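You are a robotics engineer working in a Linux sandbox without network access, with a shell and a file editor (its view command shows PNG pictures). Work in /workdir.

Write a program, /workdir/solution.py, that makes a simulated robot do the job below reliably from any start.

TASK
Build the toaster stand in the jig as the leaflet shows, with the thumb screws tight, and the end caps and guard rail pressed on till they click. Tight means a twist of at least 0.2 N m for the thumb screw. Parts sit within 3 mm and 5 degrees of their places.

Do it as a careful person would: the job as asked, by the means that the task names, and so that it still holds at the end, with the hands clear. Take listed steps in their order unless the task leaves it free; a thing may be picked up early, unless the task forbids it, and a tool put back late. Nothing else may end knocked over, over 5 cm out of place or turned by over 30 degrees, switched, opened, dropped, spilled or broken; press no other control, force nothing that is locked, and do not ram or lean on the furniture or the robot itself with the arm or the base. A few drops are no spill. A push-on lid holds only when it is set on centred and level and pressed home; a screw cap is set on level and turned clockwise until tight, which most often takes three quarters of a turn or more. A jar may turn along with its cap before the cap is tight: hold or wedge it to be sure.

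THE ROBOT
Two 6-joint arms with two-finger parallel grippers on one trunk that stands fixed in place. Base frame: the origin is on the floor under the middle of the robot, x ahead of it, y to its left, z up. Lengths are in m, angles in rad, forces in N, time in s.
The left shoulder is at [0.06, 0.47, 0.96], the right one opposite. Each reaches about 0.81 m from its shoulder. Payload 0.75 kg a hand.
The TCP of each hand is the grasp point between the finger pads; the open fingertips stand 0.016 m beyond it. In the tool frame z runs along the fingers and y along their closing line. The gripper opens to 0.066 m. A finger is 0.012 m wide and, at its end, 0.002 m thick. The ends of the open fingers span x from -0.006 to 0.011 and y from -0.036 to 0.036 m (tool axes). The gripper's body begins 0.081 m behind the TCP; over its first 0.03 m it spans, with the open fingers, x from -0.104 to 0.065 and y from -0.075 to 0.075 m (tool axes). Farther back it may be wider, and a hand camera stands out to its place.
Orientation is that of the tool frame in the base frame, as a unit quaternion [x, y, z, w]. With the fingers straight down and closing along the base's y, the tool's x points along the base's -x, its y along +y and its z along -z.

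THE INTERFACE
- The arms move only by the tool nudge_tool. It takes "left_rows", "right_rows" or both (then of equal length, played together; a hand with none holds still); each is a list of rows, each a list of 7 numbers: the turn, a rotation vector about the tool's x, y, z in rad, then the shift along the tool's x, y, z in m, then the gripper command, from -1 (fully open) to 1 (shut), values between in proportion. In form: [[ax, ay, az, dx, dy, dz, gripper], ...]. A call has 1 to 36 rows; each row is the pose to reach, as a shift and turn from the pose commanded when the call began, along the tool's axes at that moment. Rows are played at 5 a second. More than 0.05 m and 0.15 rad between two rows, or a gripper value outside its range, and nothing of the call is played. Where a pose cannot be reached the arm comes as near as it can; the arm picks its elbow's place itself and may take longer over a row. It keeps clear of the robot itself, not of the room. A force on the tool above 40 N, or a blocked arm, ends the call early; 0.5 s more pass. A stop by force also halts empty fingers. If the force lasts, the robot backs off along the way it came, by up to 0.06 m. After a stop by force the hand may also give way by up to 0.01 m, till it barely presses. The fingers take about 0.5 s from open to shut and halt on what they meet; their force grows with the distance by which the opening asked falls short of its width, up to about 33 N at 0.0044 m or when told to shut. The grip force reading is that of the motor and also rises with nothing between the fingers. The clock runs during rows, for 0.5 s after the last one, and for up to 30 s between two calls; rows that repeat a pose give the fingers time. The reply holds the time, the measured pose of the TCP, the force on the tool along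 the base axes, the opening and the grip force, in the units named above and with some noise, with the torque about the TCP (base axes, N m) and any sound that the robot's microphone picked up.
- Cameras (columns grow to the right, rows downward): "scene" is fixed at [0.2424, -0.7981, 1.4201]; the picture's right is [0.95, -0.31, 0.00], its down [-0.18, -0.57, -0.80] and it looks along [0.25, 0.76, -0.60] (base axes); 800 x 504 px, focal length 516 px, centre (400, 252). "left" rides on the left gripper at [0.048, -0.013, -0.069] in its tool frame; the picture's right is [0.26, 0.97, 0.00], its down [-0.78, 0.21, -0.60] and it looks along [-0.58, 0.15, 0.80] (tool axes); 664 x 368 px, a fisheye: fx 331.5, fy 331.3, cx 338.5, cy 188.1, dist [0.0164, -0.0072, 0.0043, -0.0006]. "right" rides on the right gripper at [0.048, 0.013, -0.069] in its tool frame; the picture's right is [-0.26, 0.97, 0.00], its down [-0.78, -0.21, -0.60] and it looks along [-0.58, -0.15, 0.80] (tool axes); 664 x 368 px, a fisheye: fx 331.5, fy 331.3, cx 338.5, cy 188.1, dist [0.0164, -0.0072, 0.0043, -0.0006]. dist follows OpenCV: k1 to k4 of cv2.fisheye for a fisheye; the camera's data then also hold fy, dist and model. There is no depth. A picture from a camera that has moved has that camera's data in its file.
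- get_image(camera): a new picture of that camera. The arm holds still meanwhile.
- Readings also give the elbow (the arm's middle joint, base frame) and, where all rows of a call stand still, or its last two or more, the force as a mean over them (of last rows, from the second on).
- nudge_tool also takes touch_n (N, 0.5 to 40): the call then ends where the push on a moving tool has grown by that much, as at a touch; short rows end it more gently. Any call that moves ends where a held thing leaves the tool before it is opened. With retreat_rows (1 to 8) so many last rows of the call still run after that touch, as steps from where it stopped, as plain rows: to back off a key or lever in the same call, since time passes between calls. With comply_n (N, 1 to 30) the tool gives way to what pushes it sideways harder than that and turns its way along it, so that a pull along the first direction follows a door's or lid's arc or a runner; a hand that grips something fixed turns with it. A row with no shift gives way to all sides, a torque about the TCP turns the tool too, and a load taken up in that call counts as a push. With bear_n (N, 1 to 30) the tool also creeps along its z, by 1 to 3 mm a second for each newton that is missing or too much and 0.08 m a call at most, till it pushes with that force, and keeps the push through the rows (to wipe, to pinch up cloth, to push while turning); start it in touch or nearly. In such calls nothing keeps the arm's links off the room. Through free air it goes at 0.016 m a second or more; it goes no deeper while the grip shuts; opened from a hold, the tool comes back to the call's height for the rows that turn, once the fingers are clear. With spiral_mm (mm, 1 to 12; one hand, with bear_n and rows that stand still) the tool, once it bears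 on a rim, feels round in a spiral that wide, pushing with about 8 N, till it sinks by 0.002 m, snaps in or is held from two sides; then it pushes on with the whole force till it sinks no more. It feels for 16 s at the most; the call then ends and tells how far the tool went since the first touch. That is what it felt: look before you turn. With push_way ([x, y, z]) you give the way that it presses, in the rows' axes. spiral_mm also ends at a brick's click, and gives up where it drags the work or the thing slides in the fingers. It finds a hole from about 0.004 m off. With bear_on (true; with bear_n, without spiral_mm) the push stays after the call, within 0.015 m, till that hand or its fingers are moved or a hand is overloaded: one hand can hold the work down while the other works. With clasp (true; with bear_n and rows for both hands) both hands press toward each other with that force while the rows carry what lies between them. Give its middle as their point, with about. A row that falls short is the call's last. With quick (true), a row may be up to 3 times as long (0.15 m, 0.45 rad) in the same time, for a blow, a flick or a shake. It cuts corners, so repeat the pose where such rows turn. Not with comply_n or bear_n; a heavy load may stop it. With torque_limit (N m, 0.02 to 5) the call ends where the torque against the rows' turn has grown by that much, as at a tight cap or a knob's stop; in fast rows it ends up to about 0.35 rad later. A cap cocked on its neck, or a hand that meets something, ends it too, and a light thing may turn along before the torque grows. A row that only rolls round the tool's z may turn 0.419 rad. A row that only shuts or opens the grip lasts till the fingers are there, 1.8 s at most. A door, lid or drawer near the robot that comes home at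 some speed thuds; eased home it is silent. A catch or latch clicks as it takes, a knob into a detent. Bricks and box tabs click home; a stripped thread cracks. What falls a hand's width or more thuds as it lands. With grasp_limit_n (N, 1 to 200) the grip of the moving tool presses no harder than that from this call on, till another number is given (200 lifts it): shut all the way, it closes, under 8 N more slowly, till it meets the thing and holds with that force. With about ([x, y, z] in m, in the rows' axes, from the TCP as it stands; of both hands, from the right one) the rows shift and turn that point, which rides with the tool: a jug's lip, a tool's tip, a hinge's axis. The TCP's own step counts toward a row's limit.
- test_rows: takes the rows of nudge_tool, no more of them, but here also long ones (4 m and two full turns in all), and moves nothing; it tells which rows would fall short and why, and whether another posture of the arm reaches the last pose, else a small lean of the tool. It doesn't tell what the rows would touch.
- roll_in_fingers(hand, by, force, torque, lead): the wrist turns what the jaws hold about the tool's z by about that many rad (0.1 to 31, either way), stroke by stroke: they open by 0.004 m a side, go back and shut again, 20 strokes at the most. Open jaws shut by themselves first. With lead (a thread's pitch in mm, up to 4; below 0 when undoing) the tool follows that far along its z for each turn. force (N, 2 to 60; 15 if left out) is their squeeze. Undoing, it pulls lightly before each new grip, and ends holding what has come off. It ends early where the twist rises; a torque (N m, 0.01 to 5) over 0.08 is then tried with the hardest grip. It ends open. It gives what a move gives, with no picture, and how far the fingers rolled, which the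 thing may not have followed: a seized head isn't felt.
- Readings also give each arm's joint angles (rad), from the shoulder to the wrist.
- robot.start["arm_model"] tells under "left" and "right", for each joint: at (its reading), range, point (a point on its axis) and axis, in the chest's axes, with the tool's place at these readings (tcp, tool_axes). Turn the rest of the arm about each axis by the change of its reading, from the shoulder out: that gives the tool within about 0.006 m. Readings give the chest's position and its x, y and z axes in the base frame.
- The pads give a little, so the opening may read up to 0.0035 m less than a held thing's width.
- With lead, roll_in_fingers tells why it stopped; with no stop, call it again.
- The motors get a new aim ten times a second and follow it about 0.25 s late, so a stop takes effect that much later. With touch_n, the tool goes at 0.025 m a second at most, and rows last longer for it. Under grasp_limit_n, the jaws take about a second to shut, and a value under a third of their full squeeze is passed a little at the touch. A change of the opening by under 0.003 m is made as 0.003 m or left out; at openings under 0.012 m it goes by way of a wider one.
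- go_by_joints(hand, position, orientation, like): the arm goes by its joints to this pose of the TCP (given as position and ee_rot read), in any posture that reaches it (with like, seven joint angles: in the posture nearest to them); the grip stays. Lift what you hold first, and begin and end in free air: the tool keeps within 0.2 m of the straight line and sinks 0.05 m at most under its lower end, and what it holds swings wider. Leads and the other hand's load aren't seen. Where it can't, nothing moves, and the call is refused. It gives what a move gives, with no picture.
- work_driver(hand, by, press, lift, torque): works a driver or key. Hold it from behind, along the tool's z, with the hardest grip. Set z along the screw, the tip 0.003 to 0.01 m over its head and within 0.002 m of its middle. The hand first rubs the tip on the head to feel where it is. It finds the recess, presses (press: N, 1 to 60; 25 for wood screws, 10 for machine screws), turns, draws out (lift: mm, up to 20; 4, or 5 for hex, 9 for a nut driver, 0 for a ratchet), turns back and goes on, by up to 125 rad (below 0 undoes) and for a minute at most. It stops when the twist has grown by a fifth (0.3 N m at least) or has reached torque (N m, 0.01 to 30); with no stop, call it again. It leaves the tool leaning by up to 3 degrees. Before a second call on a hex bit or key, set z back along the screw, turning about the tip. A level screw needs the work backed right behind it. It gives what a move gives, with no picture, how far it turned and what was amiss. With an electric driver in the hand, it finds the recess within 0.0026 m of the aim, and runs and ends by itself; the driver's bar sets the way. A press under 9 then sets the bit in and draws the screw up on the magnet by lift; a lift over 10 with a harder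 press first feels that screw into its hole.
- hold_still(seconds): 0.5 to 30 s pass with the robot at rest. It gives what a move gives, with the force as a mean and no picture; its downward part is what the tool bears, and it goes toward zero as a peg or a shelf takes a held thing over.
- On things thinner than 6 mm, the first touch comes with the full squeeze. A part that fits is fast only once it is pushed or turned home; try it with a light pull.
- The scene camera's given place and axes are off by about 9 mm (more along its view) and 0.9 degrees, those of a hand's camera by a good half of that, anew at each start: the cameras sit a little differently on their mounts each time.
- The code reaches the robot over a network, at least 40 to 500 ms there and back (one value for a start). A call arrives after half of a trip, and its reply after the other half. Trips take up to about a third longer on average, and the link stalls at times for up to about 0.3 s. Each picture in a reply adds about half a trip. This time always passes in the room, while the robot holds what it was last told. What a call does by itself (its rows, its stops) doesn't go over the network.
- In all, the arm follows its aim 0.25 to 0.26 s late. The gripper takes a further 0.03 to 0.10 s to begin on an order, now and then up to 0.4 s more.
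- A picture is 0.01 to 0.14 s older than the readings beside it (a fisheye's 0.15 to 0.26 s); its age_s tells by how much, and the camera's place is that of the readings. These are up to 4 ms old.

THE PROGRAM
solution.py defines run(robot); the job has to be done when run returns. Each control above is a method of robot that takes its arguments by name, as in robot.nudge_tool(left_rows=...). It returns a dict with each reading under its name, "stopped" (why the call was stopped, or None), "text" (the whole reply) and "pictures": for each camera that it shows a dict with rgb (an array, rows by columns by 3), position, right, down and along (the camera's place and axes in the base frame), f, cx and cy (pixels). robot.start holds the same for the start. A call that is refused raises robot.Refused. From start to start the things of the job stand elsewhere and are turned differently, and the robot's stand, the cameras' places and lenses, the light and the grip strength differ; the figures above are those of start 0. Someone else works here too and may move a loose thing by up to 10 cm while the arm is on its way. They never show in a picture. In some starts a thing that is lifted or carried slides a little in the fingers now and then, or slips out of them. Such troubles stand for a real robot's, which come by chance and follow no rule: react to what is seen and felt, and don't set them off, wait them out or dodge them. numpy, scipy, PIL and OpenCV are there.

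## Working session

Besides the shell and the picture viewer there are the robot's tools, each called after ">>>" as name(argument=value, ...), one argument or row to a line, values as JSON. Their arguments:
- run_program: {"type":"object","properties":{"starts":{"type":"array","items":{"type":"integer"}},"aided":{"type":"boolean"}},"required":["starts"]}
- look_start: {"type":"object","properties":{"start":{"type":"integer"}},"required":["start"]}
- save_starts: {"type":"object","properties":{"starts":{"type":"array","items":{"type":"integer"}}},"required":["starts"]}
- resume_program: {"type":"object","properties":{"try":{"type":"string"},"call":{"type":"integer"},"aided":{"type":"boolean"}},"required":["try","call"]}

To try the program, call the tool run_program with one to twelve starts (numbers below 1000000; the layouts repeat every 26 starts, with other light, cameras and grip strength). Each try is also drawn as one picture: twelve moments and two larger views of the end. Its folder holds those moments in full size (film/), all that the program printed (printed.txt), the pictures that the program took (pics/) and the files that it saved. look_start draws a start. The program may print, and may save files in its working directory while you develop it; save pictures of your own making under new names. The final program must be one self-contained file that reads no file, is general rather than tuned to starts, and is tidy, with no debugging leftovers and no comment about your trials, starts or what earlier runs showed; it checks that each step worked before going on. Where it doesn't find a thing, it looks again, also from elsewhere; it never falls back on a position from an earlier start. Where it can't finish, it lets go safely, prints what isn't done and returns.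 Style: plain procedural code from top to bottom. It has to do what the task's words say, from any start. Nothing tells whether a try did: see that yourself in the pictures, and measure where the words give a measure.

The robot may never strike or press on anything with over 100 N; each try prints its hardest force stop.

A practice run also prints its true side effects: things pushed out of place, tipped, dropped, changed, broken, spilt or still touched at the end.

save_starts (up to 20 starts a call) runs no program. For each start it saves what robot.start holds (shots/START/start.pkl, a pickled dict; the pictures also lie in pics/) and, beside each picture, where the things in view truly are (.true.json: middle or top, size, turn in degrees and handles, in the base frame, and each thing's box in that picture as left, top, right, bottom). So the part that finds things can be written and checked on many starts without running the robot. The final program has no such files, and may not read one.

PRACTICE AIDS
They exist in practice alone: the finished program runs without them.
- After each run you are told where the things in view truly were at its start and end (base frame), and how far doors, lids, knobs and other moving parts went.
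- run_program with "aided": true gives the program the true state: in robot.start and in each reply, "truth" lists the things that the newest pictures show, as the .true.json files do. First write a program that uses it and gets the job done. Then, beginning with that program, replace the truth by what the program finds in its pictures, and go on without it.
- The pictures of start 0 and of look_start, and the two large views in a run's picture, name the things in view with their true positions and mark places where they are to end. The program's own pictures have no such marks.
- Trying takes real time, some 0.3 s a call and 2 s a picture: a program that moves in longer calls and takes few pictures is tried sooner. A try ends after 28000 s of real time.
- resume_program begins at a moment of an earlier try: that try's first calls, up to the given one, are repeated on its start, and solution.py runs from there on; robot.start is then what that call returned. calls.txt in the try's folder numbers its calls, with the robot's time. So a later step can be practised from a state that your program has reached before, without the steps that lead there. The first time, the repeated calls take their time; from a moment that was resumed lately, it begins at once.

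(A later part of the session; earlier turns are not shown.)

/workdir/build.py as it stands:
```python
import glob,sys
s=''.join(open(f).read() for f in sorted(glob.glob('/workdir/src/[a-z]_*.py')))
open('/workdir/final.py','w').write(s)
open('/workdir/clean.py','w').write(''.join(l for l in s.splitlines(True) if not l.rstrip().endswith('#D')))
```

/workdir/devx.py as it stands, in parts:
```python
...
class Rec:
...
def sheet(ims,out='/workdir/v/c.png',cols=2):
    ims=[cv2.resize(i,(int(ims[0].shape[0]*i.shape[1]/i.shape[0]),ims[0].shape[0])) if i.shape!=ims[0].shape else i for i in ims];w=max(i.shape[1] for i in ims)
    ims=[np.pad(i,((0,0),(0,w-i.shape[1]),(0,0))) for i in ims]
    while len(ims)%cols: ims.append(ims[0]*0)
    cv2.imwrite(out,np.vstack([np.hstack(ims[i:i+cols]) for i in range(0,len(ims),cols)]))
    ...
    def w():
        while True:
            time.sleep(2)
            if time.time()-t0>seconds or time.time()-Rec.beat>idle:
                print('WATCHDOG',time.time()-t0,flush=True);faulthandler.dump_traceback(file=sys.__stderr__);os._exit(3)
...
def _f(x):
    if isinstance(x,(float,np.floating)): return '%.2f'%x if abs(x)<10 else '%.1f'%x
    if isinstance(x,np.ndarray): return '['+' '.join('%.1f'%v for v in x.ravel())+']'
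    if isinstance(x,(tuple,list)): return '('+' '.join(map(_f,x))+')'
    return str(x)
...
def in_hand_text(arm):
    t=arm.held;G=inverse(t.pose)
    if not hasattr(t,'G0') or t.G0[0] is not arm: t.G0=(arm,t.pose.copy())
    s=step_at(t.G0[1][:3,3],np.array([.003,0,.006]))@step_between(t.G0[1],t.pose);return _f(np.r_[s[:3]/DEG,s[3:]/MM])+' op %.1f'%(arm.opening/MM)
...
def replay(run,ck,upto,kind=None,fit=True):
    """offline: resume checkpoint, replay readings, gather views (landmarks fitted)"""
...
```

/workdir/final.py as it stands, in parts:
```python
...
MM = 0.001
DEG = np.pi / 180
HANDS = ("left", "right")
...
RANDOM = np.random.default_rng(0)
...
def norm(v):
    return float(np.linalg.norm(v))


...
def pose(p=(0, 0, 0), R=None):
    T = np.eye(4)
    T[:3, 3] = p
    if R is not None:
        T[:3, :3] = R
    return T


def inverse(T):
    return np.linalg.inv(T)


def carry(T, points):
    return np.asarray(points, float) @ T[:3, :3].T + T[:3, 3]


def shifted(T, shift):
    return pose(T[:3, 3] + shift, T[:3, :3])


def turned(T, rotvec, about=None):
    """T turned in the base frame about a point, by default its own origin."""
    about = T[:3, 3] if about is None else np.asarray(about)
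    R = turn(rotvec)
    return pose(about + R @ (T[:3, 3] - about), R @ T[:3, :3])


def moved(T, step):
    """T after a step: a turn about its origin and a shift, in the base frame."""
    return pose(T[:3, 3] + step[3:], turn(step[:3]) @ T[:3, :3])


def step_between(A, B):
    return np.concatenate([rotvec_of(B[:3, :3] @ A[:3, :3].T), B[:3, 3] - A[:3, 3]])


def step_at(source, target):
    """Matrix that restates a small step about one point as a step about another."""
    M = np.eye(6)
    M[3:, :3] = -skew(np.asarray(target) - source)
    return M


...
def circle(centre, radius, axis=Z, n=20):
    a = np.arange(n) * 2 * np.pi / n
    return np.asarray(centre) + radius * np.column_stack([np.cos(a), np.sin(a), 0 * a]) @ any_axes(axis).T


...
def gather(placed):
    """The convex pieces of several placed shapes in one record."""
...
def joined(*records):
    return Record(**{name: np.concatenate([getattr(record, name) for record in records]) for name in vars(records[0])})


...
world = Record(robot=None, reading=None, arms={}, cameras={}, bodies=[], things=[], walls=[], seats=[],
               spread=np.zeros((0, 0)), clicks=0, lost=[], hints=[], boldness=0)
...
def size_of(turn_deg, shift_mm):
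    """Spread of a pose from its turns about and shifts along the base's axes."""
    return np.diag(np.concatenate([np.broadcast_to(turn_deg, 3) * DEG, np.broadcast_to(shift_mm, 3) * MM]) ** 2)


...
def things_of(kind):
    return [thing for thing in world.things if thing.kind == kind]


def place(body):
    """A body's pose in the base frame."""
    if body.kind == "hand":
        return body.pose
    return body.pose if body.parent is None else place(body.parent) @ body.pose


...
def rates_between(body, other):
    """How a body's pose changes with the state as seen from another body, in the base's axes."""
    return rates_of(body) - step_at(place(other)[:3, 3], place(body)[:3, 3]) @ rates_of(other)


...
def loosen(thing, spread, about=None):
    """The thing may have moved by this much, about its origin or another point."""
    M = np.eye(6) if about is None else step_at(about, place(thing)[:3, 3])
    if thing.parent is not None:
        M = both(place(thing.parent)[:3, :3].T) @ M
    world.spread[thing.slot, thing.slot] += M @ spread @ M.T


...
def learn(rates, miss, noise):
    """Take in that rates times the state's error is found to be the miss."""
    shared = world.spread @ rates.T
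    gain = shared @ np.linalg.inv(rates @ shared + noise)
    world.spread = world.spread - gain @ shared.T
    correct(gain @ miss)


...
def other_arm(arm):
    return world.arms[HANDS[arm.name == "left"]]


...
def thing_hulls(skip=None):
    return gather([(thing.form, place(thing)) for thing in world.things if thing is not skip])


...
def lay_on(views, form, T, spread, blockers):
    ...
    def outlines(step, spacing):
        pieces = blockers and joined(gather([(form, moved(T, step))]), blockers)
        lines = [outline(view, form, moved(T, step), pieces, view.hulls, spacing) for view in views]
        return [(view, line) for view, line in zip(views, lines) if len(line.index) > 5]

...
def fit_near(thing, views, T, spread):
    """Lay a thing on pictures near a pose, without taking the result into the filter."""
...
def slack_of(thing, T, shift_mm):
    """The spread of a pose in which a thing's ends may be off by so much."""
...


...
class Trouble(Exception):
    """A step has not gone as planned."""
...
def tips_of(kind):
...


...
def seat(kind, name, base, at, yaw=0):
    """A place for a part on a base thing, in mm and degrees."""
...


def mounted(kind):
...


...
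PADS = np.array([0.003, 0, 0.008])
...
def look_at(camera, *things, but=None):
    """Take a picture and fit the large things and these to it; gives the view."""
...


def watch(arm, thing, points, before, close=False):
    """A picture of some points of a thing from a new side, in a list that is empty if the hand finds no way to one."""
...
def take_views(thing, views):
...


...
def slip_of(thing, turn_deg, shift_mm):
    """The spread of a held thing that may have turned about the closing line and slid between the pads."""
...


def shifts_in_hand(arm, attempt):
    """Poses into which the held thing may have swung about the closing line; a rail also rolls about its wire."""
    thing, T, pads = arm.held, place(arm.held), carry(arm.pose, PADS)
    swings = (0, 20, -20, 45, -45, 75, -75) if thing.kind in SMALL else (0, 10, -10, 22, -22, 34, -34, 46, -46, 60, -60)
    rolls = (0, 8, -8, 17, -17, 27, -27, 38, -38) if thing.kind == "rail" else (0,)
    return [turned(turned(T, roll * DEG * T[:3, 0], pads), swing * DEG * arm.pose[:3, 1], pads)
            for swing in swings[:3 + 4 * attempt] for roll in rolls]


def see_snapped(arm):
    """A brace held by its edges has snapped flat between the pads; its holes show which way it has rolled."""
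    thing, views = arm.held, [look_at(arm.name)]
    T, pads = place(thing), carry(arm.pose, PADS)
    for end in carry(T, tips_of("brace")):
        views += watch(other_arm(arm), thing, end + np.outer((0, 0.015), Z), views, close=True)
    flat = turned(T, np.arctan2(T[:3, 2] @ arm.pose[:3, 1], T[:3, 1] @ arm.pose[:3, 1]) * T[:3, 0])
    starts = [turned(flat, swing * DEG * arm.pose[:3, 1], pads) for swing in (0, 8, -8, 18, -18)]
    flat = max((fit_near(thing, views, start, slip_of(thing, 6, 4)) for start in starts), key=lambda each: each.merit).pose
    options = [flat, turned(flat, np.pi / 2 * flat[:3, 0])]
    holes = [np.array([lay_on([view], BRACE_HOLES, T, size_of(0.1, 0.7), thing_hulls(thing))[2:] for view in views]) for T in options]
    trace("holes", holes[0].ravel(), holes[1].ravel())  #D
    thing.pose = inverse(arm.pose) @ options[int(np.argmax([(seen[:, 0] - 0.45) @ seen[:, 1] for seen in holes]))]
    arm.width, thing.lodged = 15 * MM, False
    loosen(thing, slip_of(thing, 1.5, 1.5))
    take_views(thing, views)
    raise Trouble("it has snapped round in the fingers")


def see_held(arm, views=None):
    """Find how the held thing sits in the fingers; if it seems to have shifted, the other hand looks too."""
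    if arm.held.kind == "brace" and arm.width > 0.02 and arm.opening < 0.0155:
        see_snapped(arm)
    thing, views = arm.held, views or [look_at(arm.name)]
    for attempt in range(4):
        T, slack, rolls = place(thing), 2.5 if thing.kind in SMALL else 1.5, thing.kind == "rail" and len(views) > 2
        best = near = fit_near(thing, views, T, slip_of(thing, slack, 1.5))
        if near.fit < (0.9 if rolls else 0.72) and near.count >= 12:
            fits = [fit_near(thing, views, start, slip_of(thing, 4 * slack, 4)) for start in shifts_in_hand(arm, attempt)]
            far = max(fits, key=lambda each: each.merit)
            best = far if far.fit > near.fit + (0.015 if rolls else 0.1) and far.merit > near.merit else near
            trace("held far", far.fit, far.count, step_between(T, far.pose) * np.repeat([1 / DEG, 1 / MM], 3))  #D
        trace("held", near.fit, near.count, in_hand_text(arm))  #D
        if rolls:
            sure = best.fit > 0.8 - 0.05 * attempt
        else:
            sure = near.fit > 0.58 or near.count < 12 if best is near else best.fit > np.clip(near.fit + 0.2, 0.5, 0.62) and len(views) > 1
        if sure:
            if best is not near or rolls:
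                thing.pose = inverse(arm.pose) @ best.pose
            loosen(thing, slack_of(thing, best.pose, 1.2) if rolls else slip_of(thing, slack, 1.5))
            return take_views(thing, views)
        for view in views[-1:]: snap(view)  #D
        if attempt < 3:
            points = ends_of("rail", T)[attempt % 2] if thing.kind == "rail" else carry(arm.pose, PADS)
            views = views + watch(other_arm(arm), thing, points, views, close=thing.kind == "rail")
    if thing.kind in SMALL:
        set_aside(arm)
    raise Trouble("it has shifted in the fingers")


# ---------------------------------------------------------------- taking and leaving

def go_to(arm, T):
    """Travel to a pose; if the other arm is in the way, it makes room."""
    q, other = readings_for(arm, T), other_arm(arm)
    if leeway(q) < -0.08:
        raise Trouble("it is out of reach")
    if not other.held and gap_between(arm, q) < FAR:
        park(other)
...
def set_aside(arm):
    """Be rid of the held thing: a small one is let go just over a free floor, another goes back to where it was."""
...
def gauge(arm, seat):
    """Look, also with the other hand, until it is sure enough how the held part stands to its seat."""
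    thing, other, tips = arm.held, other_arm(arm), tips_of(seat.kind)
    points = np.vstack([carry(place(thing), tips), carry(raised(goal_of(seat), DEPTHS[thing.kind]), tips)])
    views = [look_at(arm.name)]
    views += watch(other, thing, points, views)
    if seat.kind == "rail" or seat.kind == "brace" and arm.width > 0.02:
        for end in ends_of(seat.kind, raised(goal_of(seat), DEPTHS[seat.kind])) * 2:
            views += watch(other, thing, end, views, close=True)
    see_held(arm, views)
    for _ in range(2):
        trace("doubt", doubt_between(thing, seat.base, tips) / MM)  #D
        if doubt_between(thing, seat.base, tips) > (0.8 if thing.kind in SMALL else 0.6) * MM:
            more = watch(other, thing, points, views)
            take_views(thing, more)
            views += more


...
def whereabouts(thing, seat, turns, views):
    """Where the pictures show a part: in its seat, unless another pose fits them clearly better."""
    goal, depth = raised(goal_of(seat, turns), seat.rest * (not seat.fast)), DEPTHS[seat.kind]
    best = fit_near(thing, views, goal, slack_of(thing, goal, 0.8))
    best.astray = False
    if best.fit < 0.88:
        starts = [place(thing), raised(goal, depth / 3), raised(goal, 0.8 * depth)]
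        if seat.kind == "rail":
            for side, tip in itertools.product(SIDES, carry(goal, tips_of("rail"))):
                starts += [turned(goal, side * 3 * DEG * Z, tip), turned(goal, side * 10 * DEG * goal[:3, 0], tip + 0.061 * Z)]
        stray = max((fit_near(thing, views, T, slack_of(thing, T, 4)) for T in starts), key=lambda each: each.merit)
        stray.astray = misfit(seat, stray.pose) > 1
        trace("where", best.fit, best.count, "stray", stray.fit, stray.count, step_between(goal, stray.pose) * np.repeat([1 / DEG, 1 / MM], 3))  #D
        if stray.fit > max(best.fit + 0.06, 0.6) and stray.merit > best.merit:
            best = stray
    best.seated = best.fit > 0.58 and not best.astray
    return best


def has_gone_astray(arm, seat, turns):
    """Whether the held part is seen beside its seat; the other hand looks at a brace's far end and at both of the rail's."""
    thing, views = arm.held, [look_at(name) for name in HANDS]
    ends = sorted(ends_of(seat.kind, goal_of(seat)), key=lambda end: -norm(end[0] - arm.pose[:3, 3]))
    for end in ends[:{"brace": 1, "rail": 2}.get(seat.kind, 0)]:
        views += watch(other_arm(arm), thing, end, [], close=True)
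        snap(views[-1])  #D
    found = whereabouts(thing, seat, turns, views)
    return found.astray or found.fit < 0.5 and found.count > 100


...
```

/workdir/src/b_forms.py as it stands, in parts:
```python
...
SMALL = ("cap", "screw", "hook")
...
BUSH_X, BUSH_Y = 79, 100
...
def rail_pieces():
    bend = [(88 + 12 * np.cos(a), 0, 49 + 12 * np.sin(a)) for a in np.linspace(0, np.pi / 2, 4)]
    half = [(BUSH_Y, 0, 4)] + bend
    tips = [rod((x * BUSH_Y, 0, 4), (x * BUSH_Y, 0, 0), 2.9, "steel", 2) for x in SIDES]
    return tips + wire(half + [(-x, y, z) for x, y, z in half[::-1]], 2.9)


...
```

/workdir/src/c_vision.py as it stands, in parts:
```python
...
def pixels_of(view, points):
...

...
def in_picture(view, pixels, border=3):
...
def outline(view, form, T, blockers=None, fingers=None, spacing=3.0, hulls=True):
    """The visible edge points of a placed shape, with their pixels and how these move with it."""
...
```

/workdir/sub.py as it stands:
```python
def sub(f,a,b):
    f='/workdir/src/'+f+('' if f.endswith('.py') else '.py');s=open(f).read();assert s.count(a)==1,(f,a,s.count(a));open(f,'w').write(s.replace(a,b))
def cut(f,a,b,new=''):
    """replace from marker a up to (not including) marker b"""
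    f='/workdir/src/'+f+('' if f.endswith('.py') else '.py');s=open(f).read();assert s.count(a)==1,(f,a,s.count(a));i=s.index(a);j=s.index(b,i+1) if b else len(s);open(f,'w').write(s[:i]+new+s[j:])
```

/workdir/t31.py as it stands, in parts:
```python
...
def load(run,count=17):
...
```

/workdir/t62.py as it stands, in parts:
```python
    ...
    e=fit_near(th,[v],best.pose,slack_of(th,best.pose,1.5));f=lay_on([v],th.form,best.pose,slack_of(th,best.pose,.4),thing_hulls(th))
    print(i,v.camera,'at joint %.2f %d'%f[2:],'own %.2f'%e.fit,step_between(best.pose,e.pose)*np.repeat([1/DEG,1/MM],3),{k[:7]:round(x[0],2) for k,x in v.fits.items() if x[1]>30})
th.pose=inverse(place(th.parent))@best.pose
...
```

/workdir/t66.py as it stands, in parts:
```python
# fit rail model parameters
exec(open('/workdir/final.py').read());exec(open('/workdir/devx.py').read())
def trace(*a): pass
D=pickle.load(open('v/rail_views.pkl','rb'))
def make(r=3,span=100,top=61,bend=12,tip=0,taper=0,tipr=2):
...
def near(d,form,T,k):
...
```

View /workdir/v/c.png

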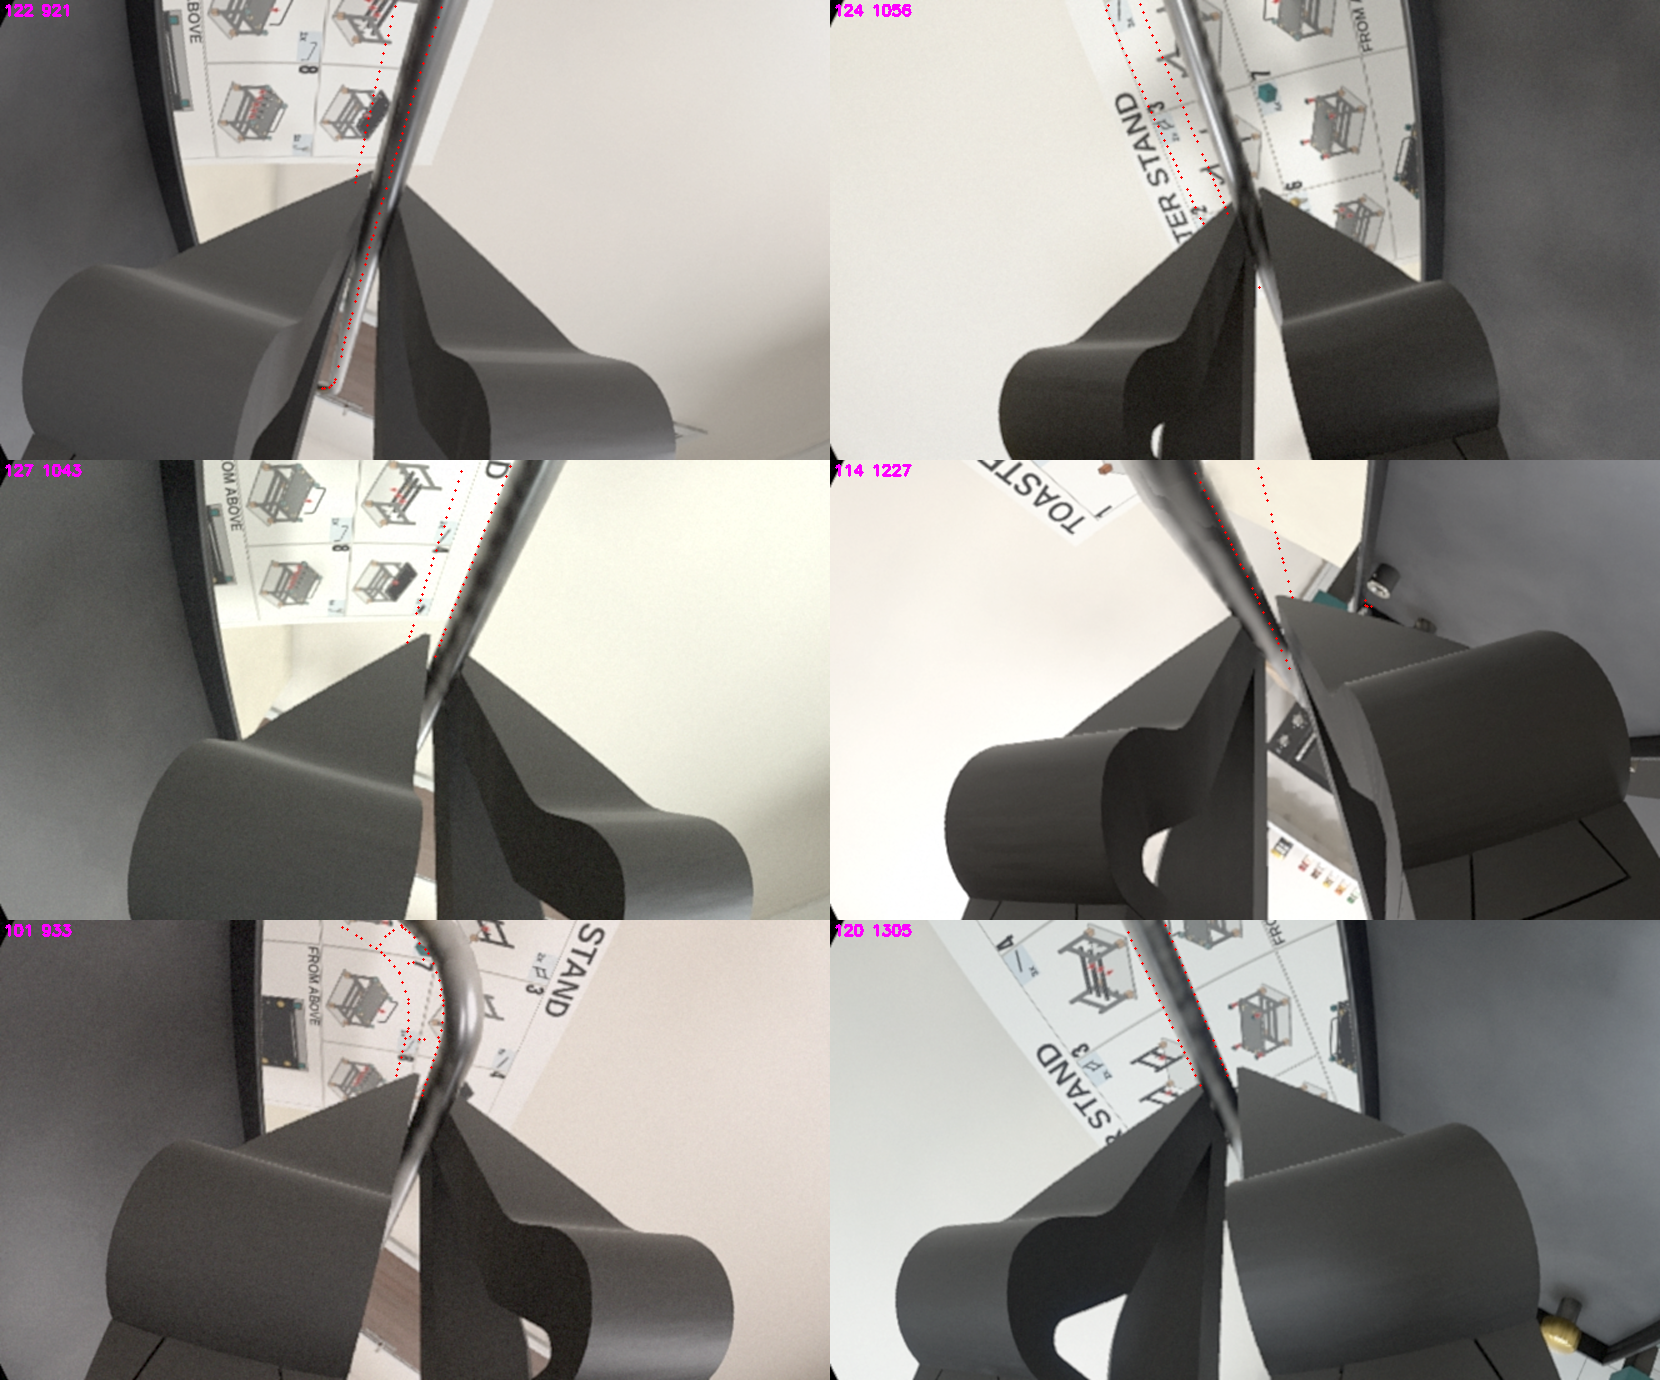

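```bash
cd /workdir; cat > t73.py <<'EOF'
import sys,re
exec(open('/workdir/final.py').read());exec(open('/workdir/devx.py').read())
def trace(*a): pass
def snap(v): return ''
D=pickle.load(open('v/rail_views.pkl','rb'))
def tips(T):
    S=place(things_of('shelf')[0]);t=carry(inverse(S),carry(T,tips_of('rail')))/MM;t=t[np.argsort(t[:,1])]-[(79,-100,18),(79,100,18)];return t
for d in D:
    V=replay(d['run'],d['ck'],d['b'],'rail');th=things_of('rail')[0];arm=th.parent;shelf=things_of('shelf')[0]
    own=[v for v in V.values() if v.camera==arm.name];oth=[v for v in V.values() if v.camera!=arm.name]
    loosen(th,slip_of(th,1.5,1.5));take_views(th,own);T=place(th);pads=carry(arm.pose,PADS)
    rates=rates_between(th,shelf);S=rates@world.spread@rates.T
    roll=step_at(pads,T[:3,3])@np.append(T[:3,0],np.zeros(3));S=S+np.outer(roll,roll)*(3*DEG)**2+slack_of(th,T,1.5)
    t=time.process_time()
    R=[fit_near(th,oth,shifted(turned(T,r*DEG*T[:3,0],pads),h*MM*Z),S) for r in (0,5,-5,11,-11) for h in (0,4,-4)];R.sort(key=lambda e:-e.merit)
    print(d['run'][9:],arm.name[0],len(oth),'own %.2f'%own[0].fits[th.name][0],'sd',np.round(np.sqrt(np.diag(S))/np.repeat([DEG,MM],3),1),'prior',np.round(tips(T),1).ravel(),'%.1fs'%(time.process_time()-t))
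    for e in R[:1]+R[2:3]+R[5:6]: print('     %.2f %d %.0f'%(e.fit,e.count,e.merit),np.round(tips(e.pose),1).ravel())
EOF
python t73.py
```

```text
122 l 6 own 0.76 sd [0.9 3.7 1.  4.1 3.2 1.6] prior [-0.8  0.5 10.3 -1.1  0.5 11.9] 1.0s
     0.78 617 234 [ 1.   3.  10.1 -6.9  2.8 10.6]
     0.75 623 220 [-0.2  2.3  9.9 -7.4  2.1  8.7]
     0.73 614 202 [ 1.3  3.2 10.1 -5.8  3.1 11.2]
124 r 5 own 0.56 sd [0.9 3.8 1.9 4.5 3.3 1.7] prior [-3.8 -1.8 21.8 -4.5 -1.8 21.6] 0.8s
     0.83 517 223 [-1.4 -1.7 15.4 -1.5 -1.8 14. ]
     0.82 520 221 [-1.3 -1.8 15.1 -1.7 -1.8 14.1]
     0.78 515 197 [ 3.1 -3.1 16.   4.2 -3.1 14.2]
127 l 7 own 0.67 sd [0.9 3.7 2.1 4.7 3.3 1.6] prior [0.3 2.4 3.8 0.2 2.4 3.4] 1.1s
     0.78 518 196 [-0.   5.   3.1 -3.7  5.   2.9]
     0.78 510 193 [ 0.9  4.7  5.1 -2.3  4.6  1.9]
     0.79 488 191 [-0.7  5.3  5.2 -2.5  5.3  6.6]
120 r 7 own 0.96 sd [1.2 3.8 1.8 4.5 3.6 1.9] prior [-3.2 -1.3  9.6 -2.  -1.3  7.3] 1.1s
     0.86 741 340 [ 2.9 -0.2  9.5  2.5 -0.2  7.1]
     0.86 737 340 [ 2.9 -0.2  9.7  2.6 -0.2  7.1]
     0.86 736 339 [ 2.9 -0.3  9.9  2.7 -0.3  7. ]
114 r 7 own 0.61 sd [0.9 3.3 0.9 3.6 2.2 1.6] prior [-2.9 -1.4  5.4 -4.8 -1.5  6.9] 1.0s
     0.76 656 239 [-2.5 -2.2  9.9  0.1 -2.2  8. ]
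     0.76 658 239 [-2.8 -2.1 10.  -0.  -2.1  7.9]
     0.76 661 237 [-2.2 -2.4  9.4  0.4 -2.4  8.3]
96 l 3 own 0.74 sd [1.  3.3 1.9 4.6 2.  1.9] prior [ 3.4  3.9 11.8 -2.1  3.8 14.5] 0.6s
     0.73 298 98 [-0.7  3.2 13.9 -3.7  3.2 15.3]
     0.73 298 97 [-0.7  3.2 13.8 -3.7  3.2 15.2]
     0.74 286 96 [ 1.1  4.4 10.7 -2.8  4.3 16.8]
101 l 3 own 0.59 sd [1.1 3.3 1.8 4.5 2.  1.9] prior [-1.5 -0.1  3.9  1.3 -0.1  8.4] 0.5s
     0.75 241 85 [12.3  0.4  5.5  8.1  0.3  9.8]
     0.72 262 83 [-4.9 -3.3  6.  -3.9 -3.3  7.8]
     0.71 256 79 [-2.7 -3.6  6.   3.3 -3.7  7. ]
99 l 3 own 0.74 sd [0.9 3.3 1.4 4.3 1.9 1.7] prior [ 2.8  6.6  5.4 -4.6  6.2 16.5] 0.7s
     0.89 351 170 [ 2.4  6.6  4.7 -3.5  6.1 18.1]
     0.88 357 170 [ 2.4  6.6  4.7 -2.8  6.1 18. ]
     0.88 351 169 [ 2.3  6.7  4.7 -3.8  6.1 18.1]
100 r 3 own 0.81 sd [2.  3.5 1.5 3.9 3.5 1.9] prior [-1.4  1.1  9.6 -3.3  1.1 11.9] 0.6s
     0.80 281 112 [-2.3  2.4 10.  -2.6  2.4 11.6]
     0.81 269 110 [-1.1  1.5 12.8 -0.   1.5 10.9]
     0.80 271 109 [-2.6  2.  12.4 -2.9  2.  11. ]
102 r 3 own 0.73 sd [0.9 3.5 1.9 4.7 1.8 1.7] prior [-2.6 -0.2  9.  -0.2 -0.3  8.8] 0.6s
     0.91 171 87 [-1.8 -0.4  9.6  3.  -0.5  5.2]
     0.91 169 86 [-1.9 -0.4 10.2  3.1 -0.5  5.1]
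     0.91 169 86 [-1.6 -0.5 10.1  3.1 -0.6  5.1]
94 r 3 own 0.93 sd [1.9 3.5 1.4 3.9 3.5 2. ] prior [-3.5  1.2 11.7 -6.7  1.1 14.5] 0.6s
     0.82 259 110 [-5.9  2.7 13.1 -7.2  2.7 14.5]
     0.82 258 109 [-6.1  2.8 12.8 -7.2  2.8 14.6]
     0.81 259 107 [-5.9  2.7 13.  -7.2  2.7 14.6]
98 r 3 own 0.90 sd [0.9 3.4 1.2 3.9 1.9 1.6] prior [-3.6 -2.6  9.4  3.4 -2.7  6.9] 0.5s
     0.89 194 95 [ 1.7 -3.7  8.2  2.5 -3.7  9.3]
     0.87 194 91 [ 1.6 -3.8  8.3  2.3 -3.8  8.9]
     0.86 193 88 [ 1.5 -3.9  8.8  2.3 -3.9  8.1]
```

```bash
cd /workdir; cat > t74.py <<'EOF'
import sys,re
src=open('t73.py').read().split('for d in D:')[0];exec(src)
ims=[]
for k in map(int,sys.argv[1:]):
    d=D[k]
    V=replay(d['run'],d['ck'],d['b'],'rail');th=things_of('rail')[0];arm=th.parent;shelf=things_of('shelf')[0]
    own=[v for v in V.values() if v.camera==arm.name];oth=[v for v in V.values() if v.camera!=arm.name]
    loosen(th,slip_of(th,1.5,1.5));take_views(th,own);T=place(th);pads=carry(arm.pose,PADS)
    rates=rates_between(th,shelf);S=rates@world.spread@rates.T
    roll=step_at(pads,T[:3,3])@np.append(T[:3,0],np.zeros(3));S=S+np.outer(roll,roll)*(3*DEG)**2+slack_of(th,T,1.5)
    R=[fit_near(th,oth,shifted(turned(T,r*DEG*T[:3,0],pads),h*MM*Z),S) for r in (0,5,-5,11,-11) for h in (0,4,-4)];R.sort(key=lambda e:-e.merit)
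    T=R[0].pose;print(np.round(tips(T),1).ravel())
    tip=min(carry(T,tips_of('rail')),key=lambda p:norm(p-pads))
    for i,v in V.items():
        p=tip+.015*Z;u=pixels_of(v,p);w=p-v.pose[:3,3];dist=norm(w)
        if not(in_picture(v,u,5)) or v.camera==arm.name: continue
        s=1.7*dist/.11;M=np.array([[s,0,140-s*u[0]],[0,s,140-s*u[1]]]);im=cv2.warpAffine((255*(v.rgb[:,:,::-1]/255.)**.7).astype(np.uint8),M,(280,280),flags=cv2.INTER_CUBIC)
        for f,P,c in ((th.form,T,(0,0,255)),(shelf.form,place(shelf),(0,255,0))):
            for px in outline(v,f,P,joined(gather([(th.form,T)]),thing_hulls(th)),v.hulls,2.5).pixels: cv2.circle(im,tuple(int(round(a)) for a in M@[*px,1]),1,c,-1)
        cv2.putText(im,'%s %d %.0f az%.0f el%.0f'%(d['run'][9:],i,dist*1000,np.arctan2(w[1],w[0])/DEG,-np.arcsin(w[2]/dist)/DEG),(3,15),0,.5,(255,0,255),2);ims.append(im)
sheet(ims[:24],cols=6)
EOF
python t74.py 0 1 2 4
```

```text
[ 1.   3.  10.1 -6.9  2.8 10.6]
[-1.4 -1.7 15.4 -1.5 -1.8 14. ]
[-0.   5.   3.1 -3.7  5.   2.9]
[-2.5 -2.2  9.9  0.1 -2.2  8. ]
```

View /workdir/v/c.png

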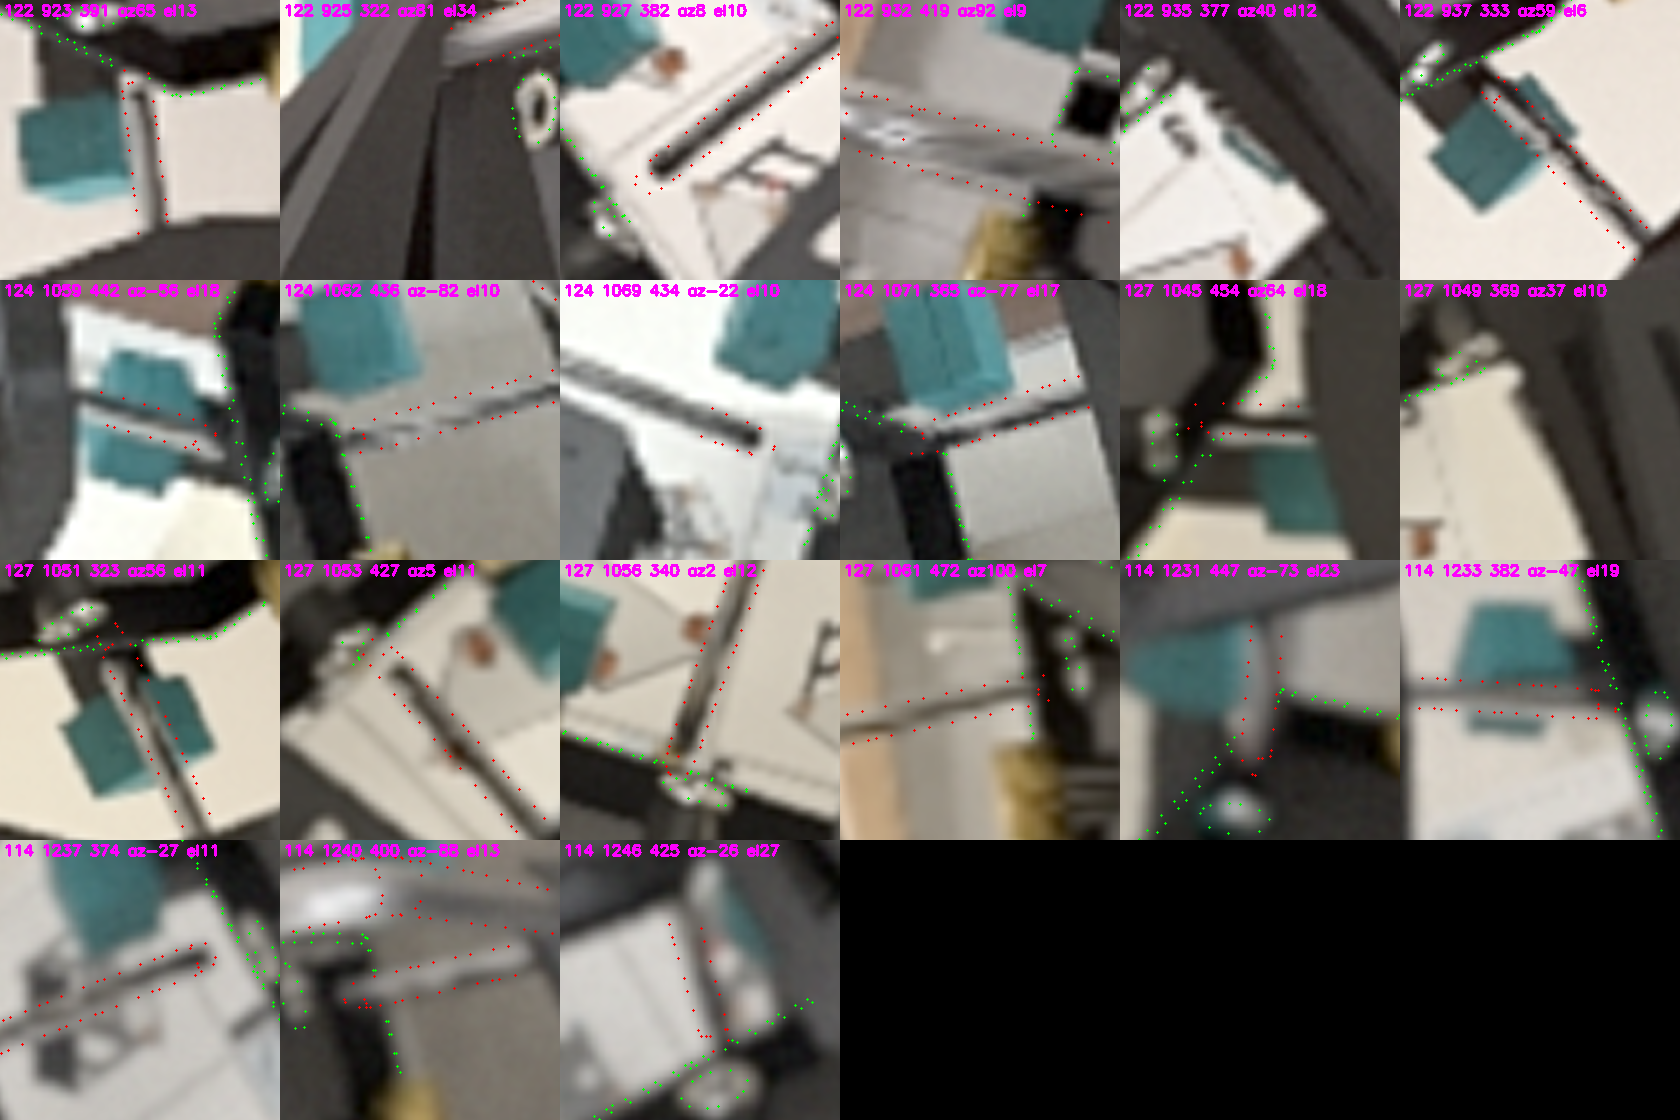

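```bash
cd /workdir; python - <<'EOF'
exec(open('sub.py').read())
sub('b_forms','(x * BUSH_Y, 0, 0), 2.9, "steel", 2) for','(x * BUSH_Y, 0, 0.5), 2.7, "steel", 2) for')
sub('b_forms','half[::-1]], 2.9)','half[::-1]], 2.7)')
cut('l_hands','def shifts_in_hand','def see_snapped','''def swings_in_hand(arm, attempt):
    """Poses into which the held thing may have swung about the closing line; more of them with each attempt."""
    swings = (0, 20, -20, 45, -45, 75, -75) if arm.held.kind in SMALL else (0, 10, -10, 22, -22, 34, -34, 46, -46, 60, -60)
    return [turned(place(arm.held), swing * DEG * arm.pose[:3, 1], carry(arm.pose, PADS)) for swing in swings[:3 + 4 * attempt]]


def best_fit(thing, views, starts, spread):
    return max((fit_near(thing, views, start, spread) for start in starts), key=lambda each: each.merit)


''')
sub('l_hands','flat = max((fit_near(thing, views, start, slip_of(thing, 6, 4)) for start in starts), key=lambda each: each.merit).pose','flat = best_fit(thing, views, starts, slip_of(thing, 6, 4)).pose')
cut('l_hands','def see_held','# ---------------------------------------------------------------- taking and leaving','''def see_held(arm, views=None):
    """Find how the held thing sits in the fingers; if it seems to have shifted, the other hand looks too."""
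    if arm.held.kind == "brace" and arm.width > 0.02 and arm.opening < 0.0155:
        see_snapped(arm)
    thing, views = arm.held, views or [look_at(arm.name)]
    slack = 2.5 if thing.kind in SMALL else 1.5
    for attempt in range(4):
        best = near = fit_near(thing, views, place(thing), slip_of(thing, slack, 1.5))
        if near.fit < 0.72 and near.count >= 12:
            far = best_fit(thing, views, swings_in_hand(arm, attempt), slip_of(thing, 4 * slack, 4))
            best = far if far.fit > near.fit + 0.1 and far.merit > near.merit else near
            trace("held far", far.fit, far.count, step_between(place(thing), far.pose) * np.repeat([1 / DEG, 1 / MM], 3))  #D
        trace("held", near.fit, near.count, in_hand_text(arm))  #D
        if near.fit > 0.58 or near.count < 12 if best is near else best.fit > np.clip(near.fit + 0.2, 0.5, 0.62) and len(views) > 1:
            if best is not near:
                thing.pose = inverse(arm.pose) @ best.pose
            loosen(thing, slip_of(thing, slack, 1.5))
            return take_views(thing, views)
        for view in views[-1:]: snap(view)  #D
        if attempt < 3:
            views = views + watch(other_arm(arm), thing, carry(arm.pose, PADS), views)
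    if thing.kind in SMALL:
        set_aside(arm)
    raise Trouble("it has shifted in the fingers")


def see_rail(arm, views):
    """Find the held rail in the other hand's pictures; it rolls about its wire, which its own hand cannot see."""
    rail, pads, shelf = arm.held, carry(arm.pose, PADS), mounted("shelf")[0]
    loosen(rail, slip_of(rail, 1.5, 1.5))
    take_views(rail, [view for view in views if view.camera == arm.name])
    T, views = place(rail), [view for view in views if view.camera != arm.name]
    roll = step_at(pads, T[:3, 3]) @ np.append(3 * DEG * T[:3, 0], (0, 0, 0))
    spread = slip_of(rail, 1.5, 1.5) + np.outer(roll, roll) + size_of(0.5, (1.5, 1.5, 3))
    for attempt in range(3 * bool(views)):
        starts = [turned(swung, angle * DEG * swung[:3, 0], pads)
                  for swung in swings_in_hand(arm, attempt) for angle in (0, 6, -6, 14, -14, 24, -24, 36, -36)]
        rough = best_fit(rail, views, starts, spread)
        best = best_fit(rail, views, [rough.pose] * 8, 0.4 * spread)
        trace("rail", best.fit, best.count, step_between(T, best.pose) * np.repeat([1 / DEG, 1 / MM], 3))  #D
        if best.fit > 0.7 - 0.04 * attempt:
            rail.pose = inverse(arm.pose) @ turned(T, step_between(T, best.pose)[:3], pads)
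            loosen(rail, slack_of(rail, best.pose, 1.5))
            return learn(rates_between(rail, shelf), step_between(place(rail), best.pose), slack_of(rail, best.pose, 0.2))
    raise Trouble("it has shifted in the fingers")


''')
sub('l_hands','''    see_held(arm, views)
    for _ in range(2):
        trace("doubt"''','''    if seat.kind == "rail":
        return see_rail(arm, views)
    see_held(arm, views)
    for _ in range(2):
        trace("doubt"''')
sub('l_hands','''        stray = max((fit_near(thing, views, T, slack_of(thing, T, 4)) for T in starts), key=lambda each: each.merit)
''','''        stray = best_fit(thing, views, starts, slack_of(thing, goal, 4))
''')
sub('l_hands','''    thing, views = arm.held, [look_at(name) for name in HANDS]
    ends =''','''    thing, views = arm.held, [look_at(name) for name in HANDS if name != arm.name or seat.kind != "rail"]
    ends =''')
sub('e_world','pieces = blockers and joined(gather([(form, moved(T, step))]), blockers)','pieces = blockers and joined(gather([(form, moved(T, step))] * bool(len(form.planes))), blockers)')
EOF
python build.py; cat > t75.py <<'EOF'
exec(open('t73.py').read().split('for d in D:')[0])
for d in D:
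  for rep in range(3):
    V=replay(d['run'],d['ck'],d['b'],'rail');th=things_of('rail')[0];arm=th.parent;t=time.process_time();o=[]
    def trace(*a): o.append(_f(a[1:]))
    try: see_rail(arm,list(V.values()))
    except Trouble as e: print(e)
    print(d['run'][9:],np.round(tips(place(th)),1).ravel(),o[-1],'%.1fs'%(time.process_time()-t))
EOF
python t75.py
```

```text
122 [ 2.3  2.5 10.6  7.1  2.4  9.9] (0.70 636.0 [0.4 -2.6 0.8 1.9 3.6 -0.4]) 2.2s
122 [ 0.8  2.7 10.7 -7.1  2.5  8.8] (0.79 613.0 [0.6 -1.6 4.0 -2.2 1.3 -2.3]) 2.3s
122 [ 2.4  2.5 10.6  7.3  2.4  9.9] (0.70 637.0 [0.4 -2.7 0.9 2.3 3.7 -0.4]) 2.3s
124 [-1.6 -1.7 14.3 -1.6 -1.7 14.5] (0.85 509.0 [0.8 -1.2 0.6 2.3 0.8 -7.1]) 1.9s
124 [-1.5 -1.6 14.1 -1.6 -1.6 14.6] (0.85 509.0 [0.9 -1.1 0.6 2.2 0.9 -7.1]) 1.9s
124 [-1.3 -1.6 13.9 -1.7 -1.6 14.5] (0.85 510.0 [0.1 -0.1 0.0 0.3 0.2 -6.3]) 1.9s
127 [-0.3  5.3  5.7 -2.2  5.2  8.2] (0.82 473.0 [0.8 -1.3 0.2 -0.5 2.7 3.2]) 2.4s
127 [-0.4  5.2  5.7 -2.2  5.2  8. ] (0.82 475.0 [0.8 -1.8 0.0 0.0 2.7 3.1]) 2.5s
127 [ 0.5  5.3  5.7 -1.6  5.3  8. ] (0.82 476.0 [0.7 -2.6 0.1 0.8 2.7 3.2]) 2.5s
120 [ 2.5 -0.2 10.4  2.3 -0.2  6.7] (0.85 749.0 [0.2 -2.5 1.5 6.7 1.0 -0.9]) 2.4s
120 [ 2.5 -0.2 10.4  2.3 -0.2  6.7] (0.85 749.0 [0.0 -3.1 1.4 7.4 0.8 -1.1]) 2.4s
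120 [ 2.5 -0.3 10.6  2.4 -0.3  6.6] (0.85 746.0 [-0.0 -3.1 1.4 7.3 0.9 -1.0]) 2.4s
114 [-2.  -2.7 10.3  0.8 -2.7  8. ] (0.76 674.0 [-1.1 -2.1 -1.3 3.4 -0.9 3.0]) 2.4s
114 [-2.  -2.7 10.9  0.8 -2.7  7.8] (0.77 667.0 [-1.3 -2.1 -1.2 3.4 -0.9 3.1]) 2.4s
114 [-1.9 -2.7 11.1  0.9 -2.8  7.7] (0.76 668.0 [-1.4 -1.6 -1.4 2.3 -1.3 3.8]) 2.4s
96 [ 1.   4.3 10.9 -2.3  4.2 16.8] (0.79 293.0 [1.3 0.6 -0.7 -4.4 2.3 1.6]) 1.4s
96 [ 0.9  4.3 11.  -2.3  4.2 16.8] (0.79 291.0 [1.5 0.5 0.1 -3.3 2.8 1.3]) 1.4s
96 [ 1.   4.4 10.5 -2.3  4.2 17.1] (0.79 289.0 [2.0 0.6 0.3 -4.8 3.9 1.7]) 1.4s
101 [18.7  3.4  4.6 10.1  3.1 11.8] (0.77 240.0 [0.1 -15.7 0.6 14.6 0.4 2.7]) 1.2s
101 [ 5.  -0.8  4.6  1.8 -0.9  7.1] (0.74 256.0 [-1.1 -5.1 0.6 4.8 -3.0 -0.3]) 1.2s
101 [18.8  3.3  5.3  9.5  2.9 12.3] (0.78 235.0 [0.3 -16.1 1.3 14.8 0.5 3.0]) 1.2s
99 [ 2.1  6.8  4.1 -4.3  6.2 18.3] (0.87 357.0 [3.4 -1.7 1.2 -2.8 4.5 -0.7]) 1.5s
99 [ 2.   6.8  4.  -4.5  6.2 18.4] (0.86 356.0 [3.3 -1.6 1.0 -2.5 4.1 -0.8]) 1.5s
99 [ 2.   6.8  4.  -4.4  6.2 18.4] (0.87 356.0 [3.2 -1.6 0.4 -2.9 3.6 -0.8]) 1.5s
100 [-1.7  1.6 11.1 -0.9  1.6 11. ] (0.82 285.0 [0.1 0.9 0.2 -1.6 1.3 1.9]) 1.3s
100 [-1.5  1.6 11.7 -0.6  1.6 10.9] (0.82 285.0 [-0.2 0.5 0.2 -1.3 1.0 1.8]) 1.3s
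100 [-1.6  1.5 11.4 -0.8  1.5 11. ] (0.82 285.0 [0.1 0.8 0.3 -1.8 1.2 2.2]) 1.3s
102 [-1.8 -0.5  9.9  3.3 -0.6  5.2] (0.89 181.0 [-1.1 -1.8 -0.8 1.4 -0.2 -0.8]) 1.4s
102 [-1.7 -0.5  9.7  3.4 -0.6  5.3] (0.89 180.0 [-1.1 -2.1 -0.8 1.5 -0.2 -0.8]) 1.3s
102 [-1.8 -0.5 10.2  3.3 -0.7  5.1] (0.88 183.0 [-1.3 -1.7 -1.0 1.4 -0.3 -0.7]) 1.4s
94 [-5.7  2.7 13.5 -6.8  2.7 14.2] (0.79 264.0 [-0.2 2.8 -0.0 -3.5 1.9 2.4]) 1.3s
94 [-5.6  2.7 13.5 -6.7  2.7 14.2] (0.80 263.0 [-0.3 2.8 0.0 -3.4 1.7 2.3]) 1.2s
94 [-5.6  2.7 13.5 -6.7  2.6 14.2] (0.80 264.0 [-0.3 2.8 0.0 -3.5 1.7 2.4]) 1.2s
98 [ 1.4 -3.6  7.5  1.8 -3.6  9.6] (0.88 208.0 [1.9 -1.0 3.2 1.3 0.0 0.7]) 1.4s
98 [ 0.8 -3.4  7.4  0.6 -3.5 10. ] (0.87 208.0 [2.1 0.2 2.0 0.8 0.7 1.1]) 1.4s
98 [ 0.7 -3.4  7.4  0.4 -3.4  9.9] (0.87 207.0 [1.7 0.4 2.7 1.1 2.0 0.4]) 1.3s
```

```bash
cd /workdir; python - <<'EOF'
exec(open('sub.py').read())
cut('l_hands','def see_rail','# ---------------------------------------------------------------- taking and leaving','''def see_rail(arm, views):
    """Find the held rail in the other hand's pictures; it rolls about its wire, which its own hand cannot see."""
    rail, T, pads = arm.held, place(arm.held), carry(arm.pose, PADS)
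    roll = step_at(pads, T[:3, 3]) @ np.append(3 * DEG * T[:3, 0], (0, 0, 0))
    spread, best = slip_of(rail, 2, 1.5) + np.outer(roll, roll) + size_of(0.5, (1.5, 1.5, 3)), Record(pose=T, fit=0)
    for width in (1, 1, 2, 4) if views else ():
        starts = [turned(T, swing * arm.pose[:3, 1], pads) for swing in RANDOM.normal(0, 4 * width * DEG, 25)]
        starts = [turned(start, RANDOM.normal(0, 8 * width * DEG) * start[:3, 0], pads) for start in starts]
        best = best_fit(rail, views, [best_fit(rail, views, starts + [best.pose] * 4, spread).pose] * 8, 0.3 * spread)
        trace("rail", best.fit, best.count, step_between(T, best.pose) * np.repeat([1 / DEG, 1 / MM], 3))  #D
        if best.fit > 0.82:
            break
    if best.fit < 0.64:
        raise Trouble("it has shifted in the fingers")
    rail.pose = inverse(arm.pose) @ turned(T, step_between(T, best.pose)[:3], pads)
    loosen(rail, slack_of(rail, best.pose, 2))
    learn(rates_between(rail, mounted("shelf")[0]), step_between(place(rail), best.pose), slack_of(rail, best.pose, 0.2))


''')
sub('l_hands','return see_rail(arm, views)','return see_rail(arm, views[1:])')
EOF
python build.py; sed -i 's/see_rail(arm,list(V.values()))/see_rail(arm,[v for v in V.values() if v.camera!=arm.name])/' t75.py; python t75.py | cut -c1-60,95-
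```

```text
122 [ 1.4  3.  12.6 -6.8  2.8 14.7] (0.77 620.0 [0.5 -5.2 2.
122 [ 1.   2.7 10.1 -7.6  2.5 10.2] (0.78 622.0 [-0.1 -1.9 2
122 [ 0.2  2.7 13.1 -8.   2.6 13.7] (0.78 625.0 [0.0 -2.2 2.
124 [-1.1 -1.6 13.7 -1.9 -1.6 14.6] (0.85 511.0 [0.1 0.1 0.1
124 [-1.2 -1.6 13.8 -1.8 -1.6 14.5] (0.85 510.0 [0.1 -0.1 0.
124 [-1.3 -1.6 13.9 -1.7 -1.6 14.5] (0.85 511.0 [0.1 -0.2 -0
127 [-0.1  5.2  5.8 -1.9  5.2  7.8] (0.82 476.0 [0.4 -2.2 0.
127 [-0.1  5.2  5.8 -1.9  5.1  7.5] (0.82 477.0 [0.2 -2.2 0.
127 [-0.3  5.1  5.9 -2.1  5.1  7.3] (0.82 478.0 [0.2 -1.8 0.
120 [ 2.5 -0.2 10.4  2.4 -0.2  6.7] (0.85 748.0 [-1.0 -2.4 0
120 [ 2.5 -0.2 10.4  2.3 -0.2  6.7] (0.85 749.0 [-1.0 -2.4 0
120 [ 2.5 -0.2 10.1  2.3 -0.2  6.7] (0.85 750.0 [-0.9 -2.3 0
114 [-2.  -2.8 11.7  0.9 -2.8  7.5] (0.76 672.0 [-1.0 -2.0 -
114 [-1.9 -2.8 11.5  0.9 -2.8  7.5] (0.76 668.0 [-1.0 -2.0 -
114 [-2.  -2.7 10.1  0.8 -2.7  8.1] (0.76 674.0 [-0.4 -1.9 -
96 [ 1.   4.4 10.6 -2.6  4.3 17.1] (0.79 293.0 [1.7 -0.9 0.8
96 [ 1.   4.4 10.6 -2.5  4.3 17.1] (0.79 292.0 [1.7 -1.0 0.8
96 [ 1.1  4.5 10.5 -2.4  4.3 17.2] (0.79 291.0 [1.7 -1.1 0.7
101 [26.3  8.6  2.7 10.9  7.8 12. ] (0.82 217.0 [2.5 -17.6 3
101 [31.1 10.5  4.4 15.4  9.5 15.7] (0.81 217.0 [3.3 -22.7 3
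101 [26.3  8.6  2.7 10.9  7.8 12.3] (0.82 219.0 [2.6 -17.6 3
99 [ 2.1  6.8  4.1 -4.2  6.2 18.2] (0.87 357.0 [3.8 -2.0 1.7
99 [ 2.1  6.8  4.2 -4.5  6.2 18.3] (0.87 353.0 [3.8 -1.9 1.8
99 [ 1.9  6.8  3.8 -4.6  6.2 18.5] (0.87 356.0 [3.9 -1.6 1.7
100 [-1.6  1.5 11.4 -0.7  1.5 10.9] (0.82 285.0 [-0.1 0.5 -0
100 [-1.7  1.7 10.9 -0.9  1.7 11.1] (0.82 286.0 [0.0 0.6 -0.
100 [-1.6  1.6 11.5 -0.7  1.6 11. ] (0.82 285.0 [-0.1 0.4 -0
102 [-1.8 -0.5  9.8  3.3 -0.6  5.2] (0.89 181.0 [-1.3 -1.8 -
102 [ 1.9 -0.8 10.4  3.5 -0.8  4.8] (0.89 183.0 [-1.6 -2.3 -
102 [ 2.1 -0.8 10.6  3.6 -0.9  4.8] (0.88 184.0 [-1.7 -2.4 -
94 [-5.5  2.6 13.6 -6.8  2.6 14.2] (0.81 261.0 [0.1 2.7 0.0 
94 [-5.5  2.6 13.6 -6.7  2.6 14.1] (0.79 262.0 [0.0 2.7 0.0 
94 [-5.4  2.6 13.7 -6.7  2.6 14.1] (0.81 261.0 [0.0 2.7 0.1 
98 [ 1.3 -3.6  7.5  1.6 -3.6  9.7] (0.88 207.0 [0.5 -1.7 0.1
98 [ 1.4 -3.6  7.6  1.8 -3.6  9.7] (0.88 207.0 [0.4 -1.9 0.1
98 [ 0.8 -3.5  7.3  0.6 -3.5  9.9] (0.87 208.0 [0.6 -0.7 0.3
```

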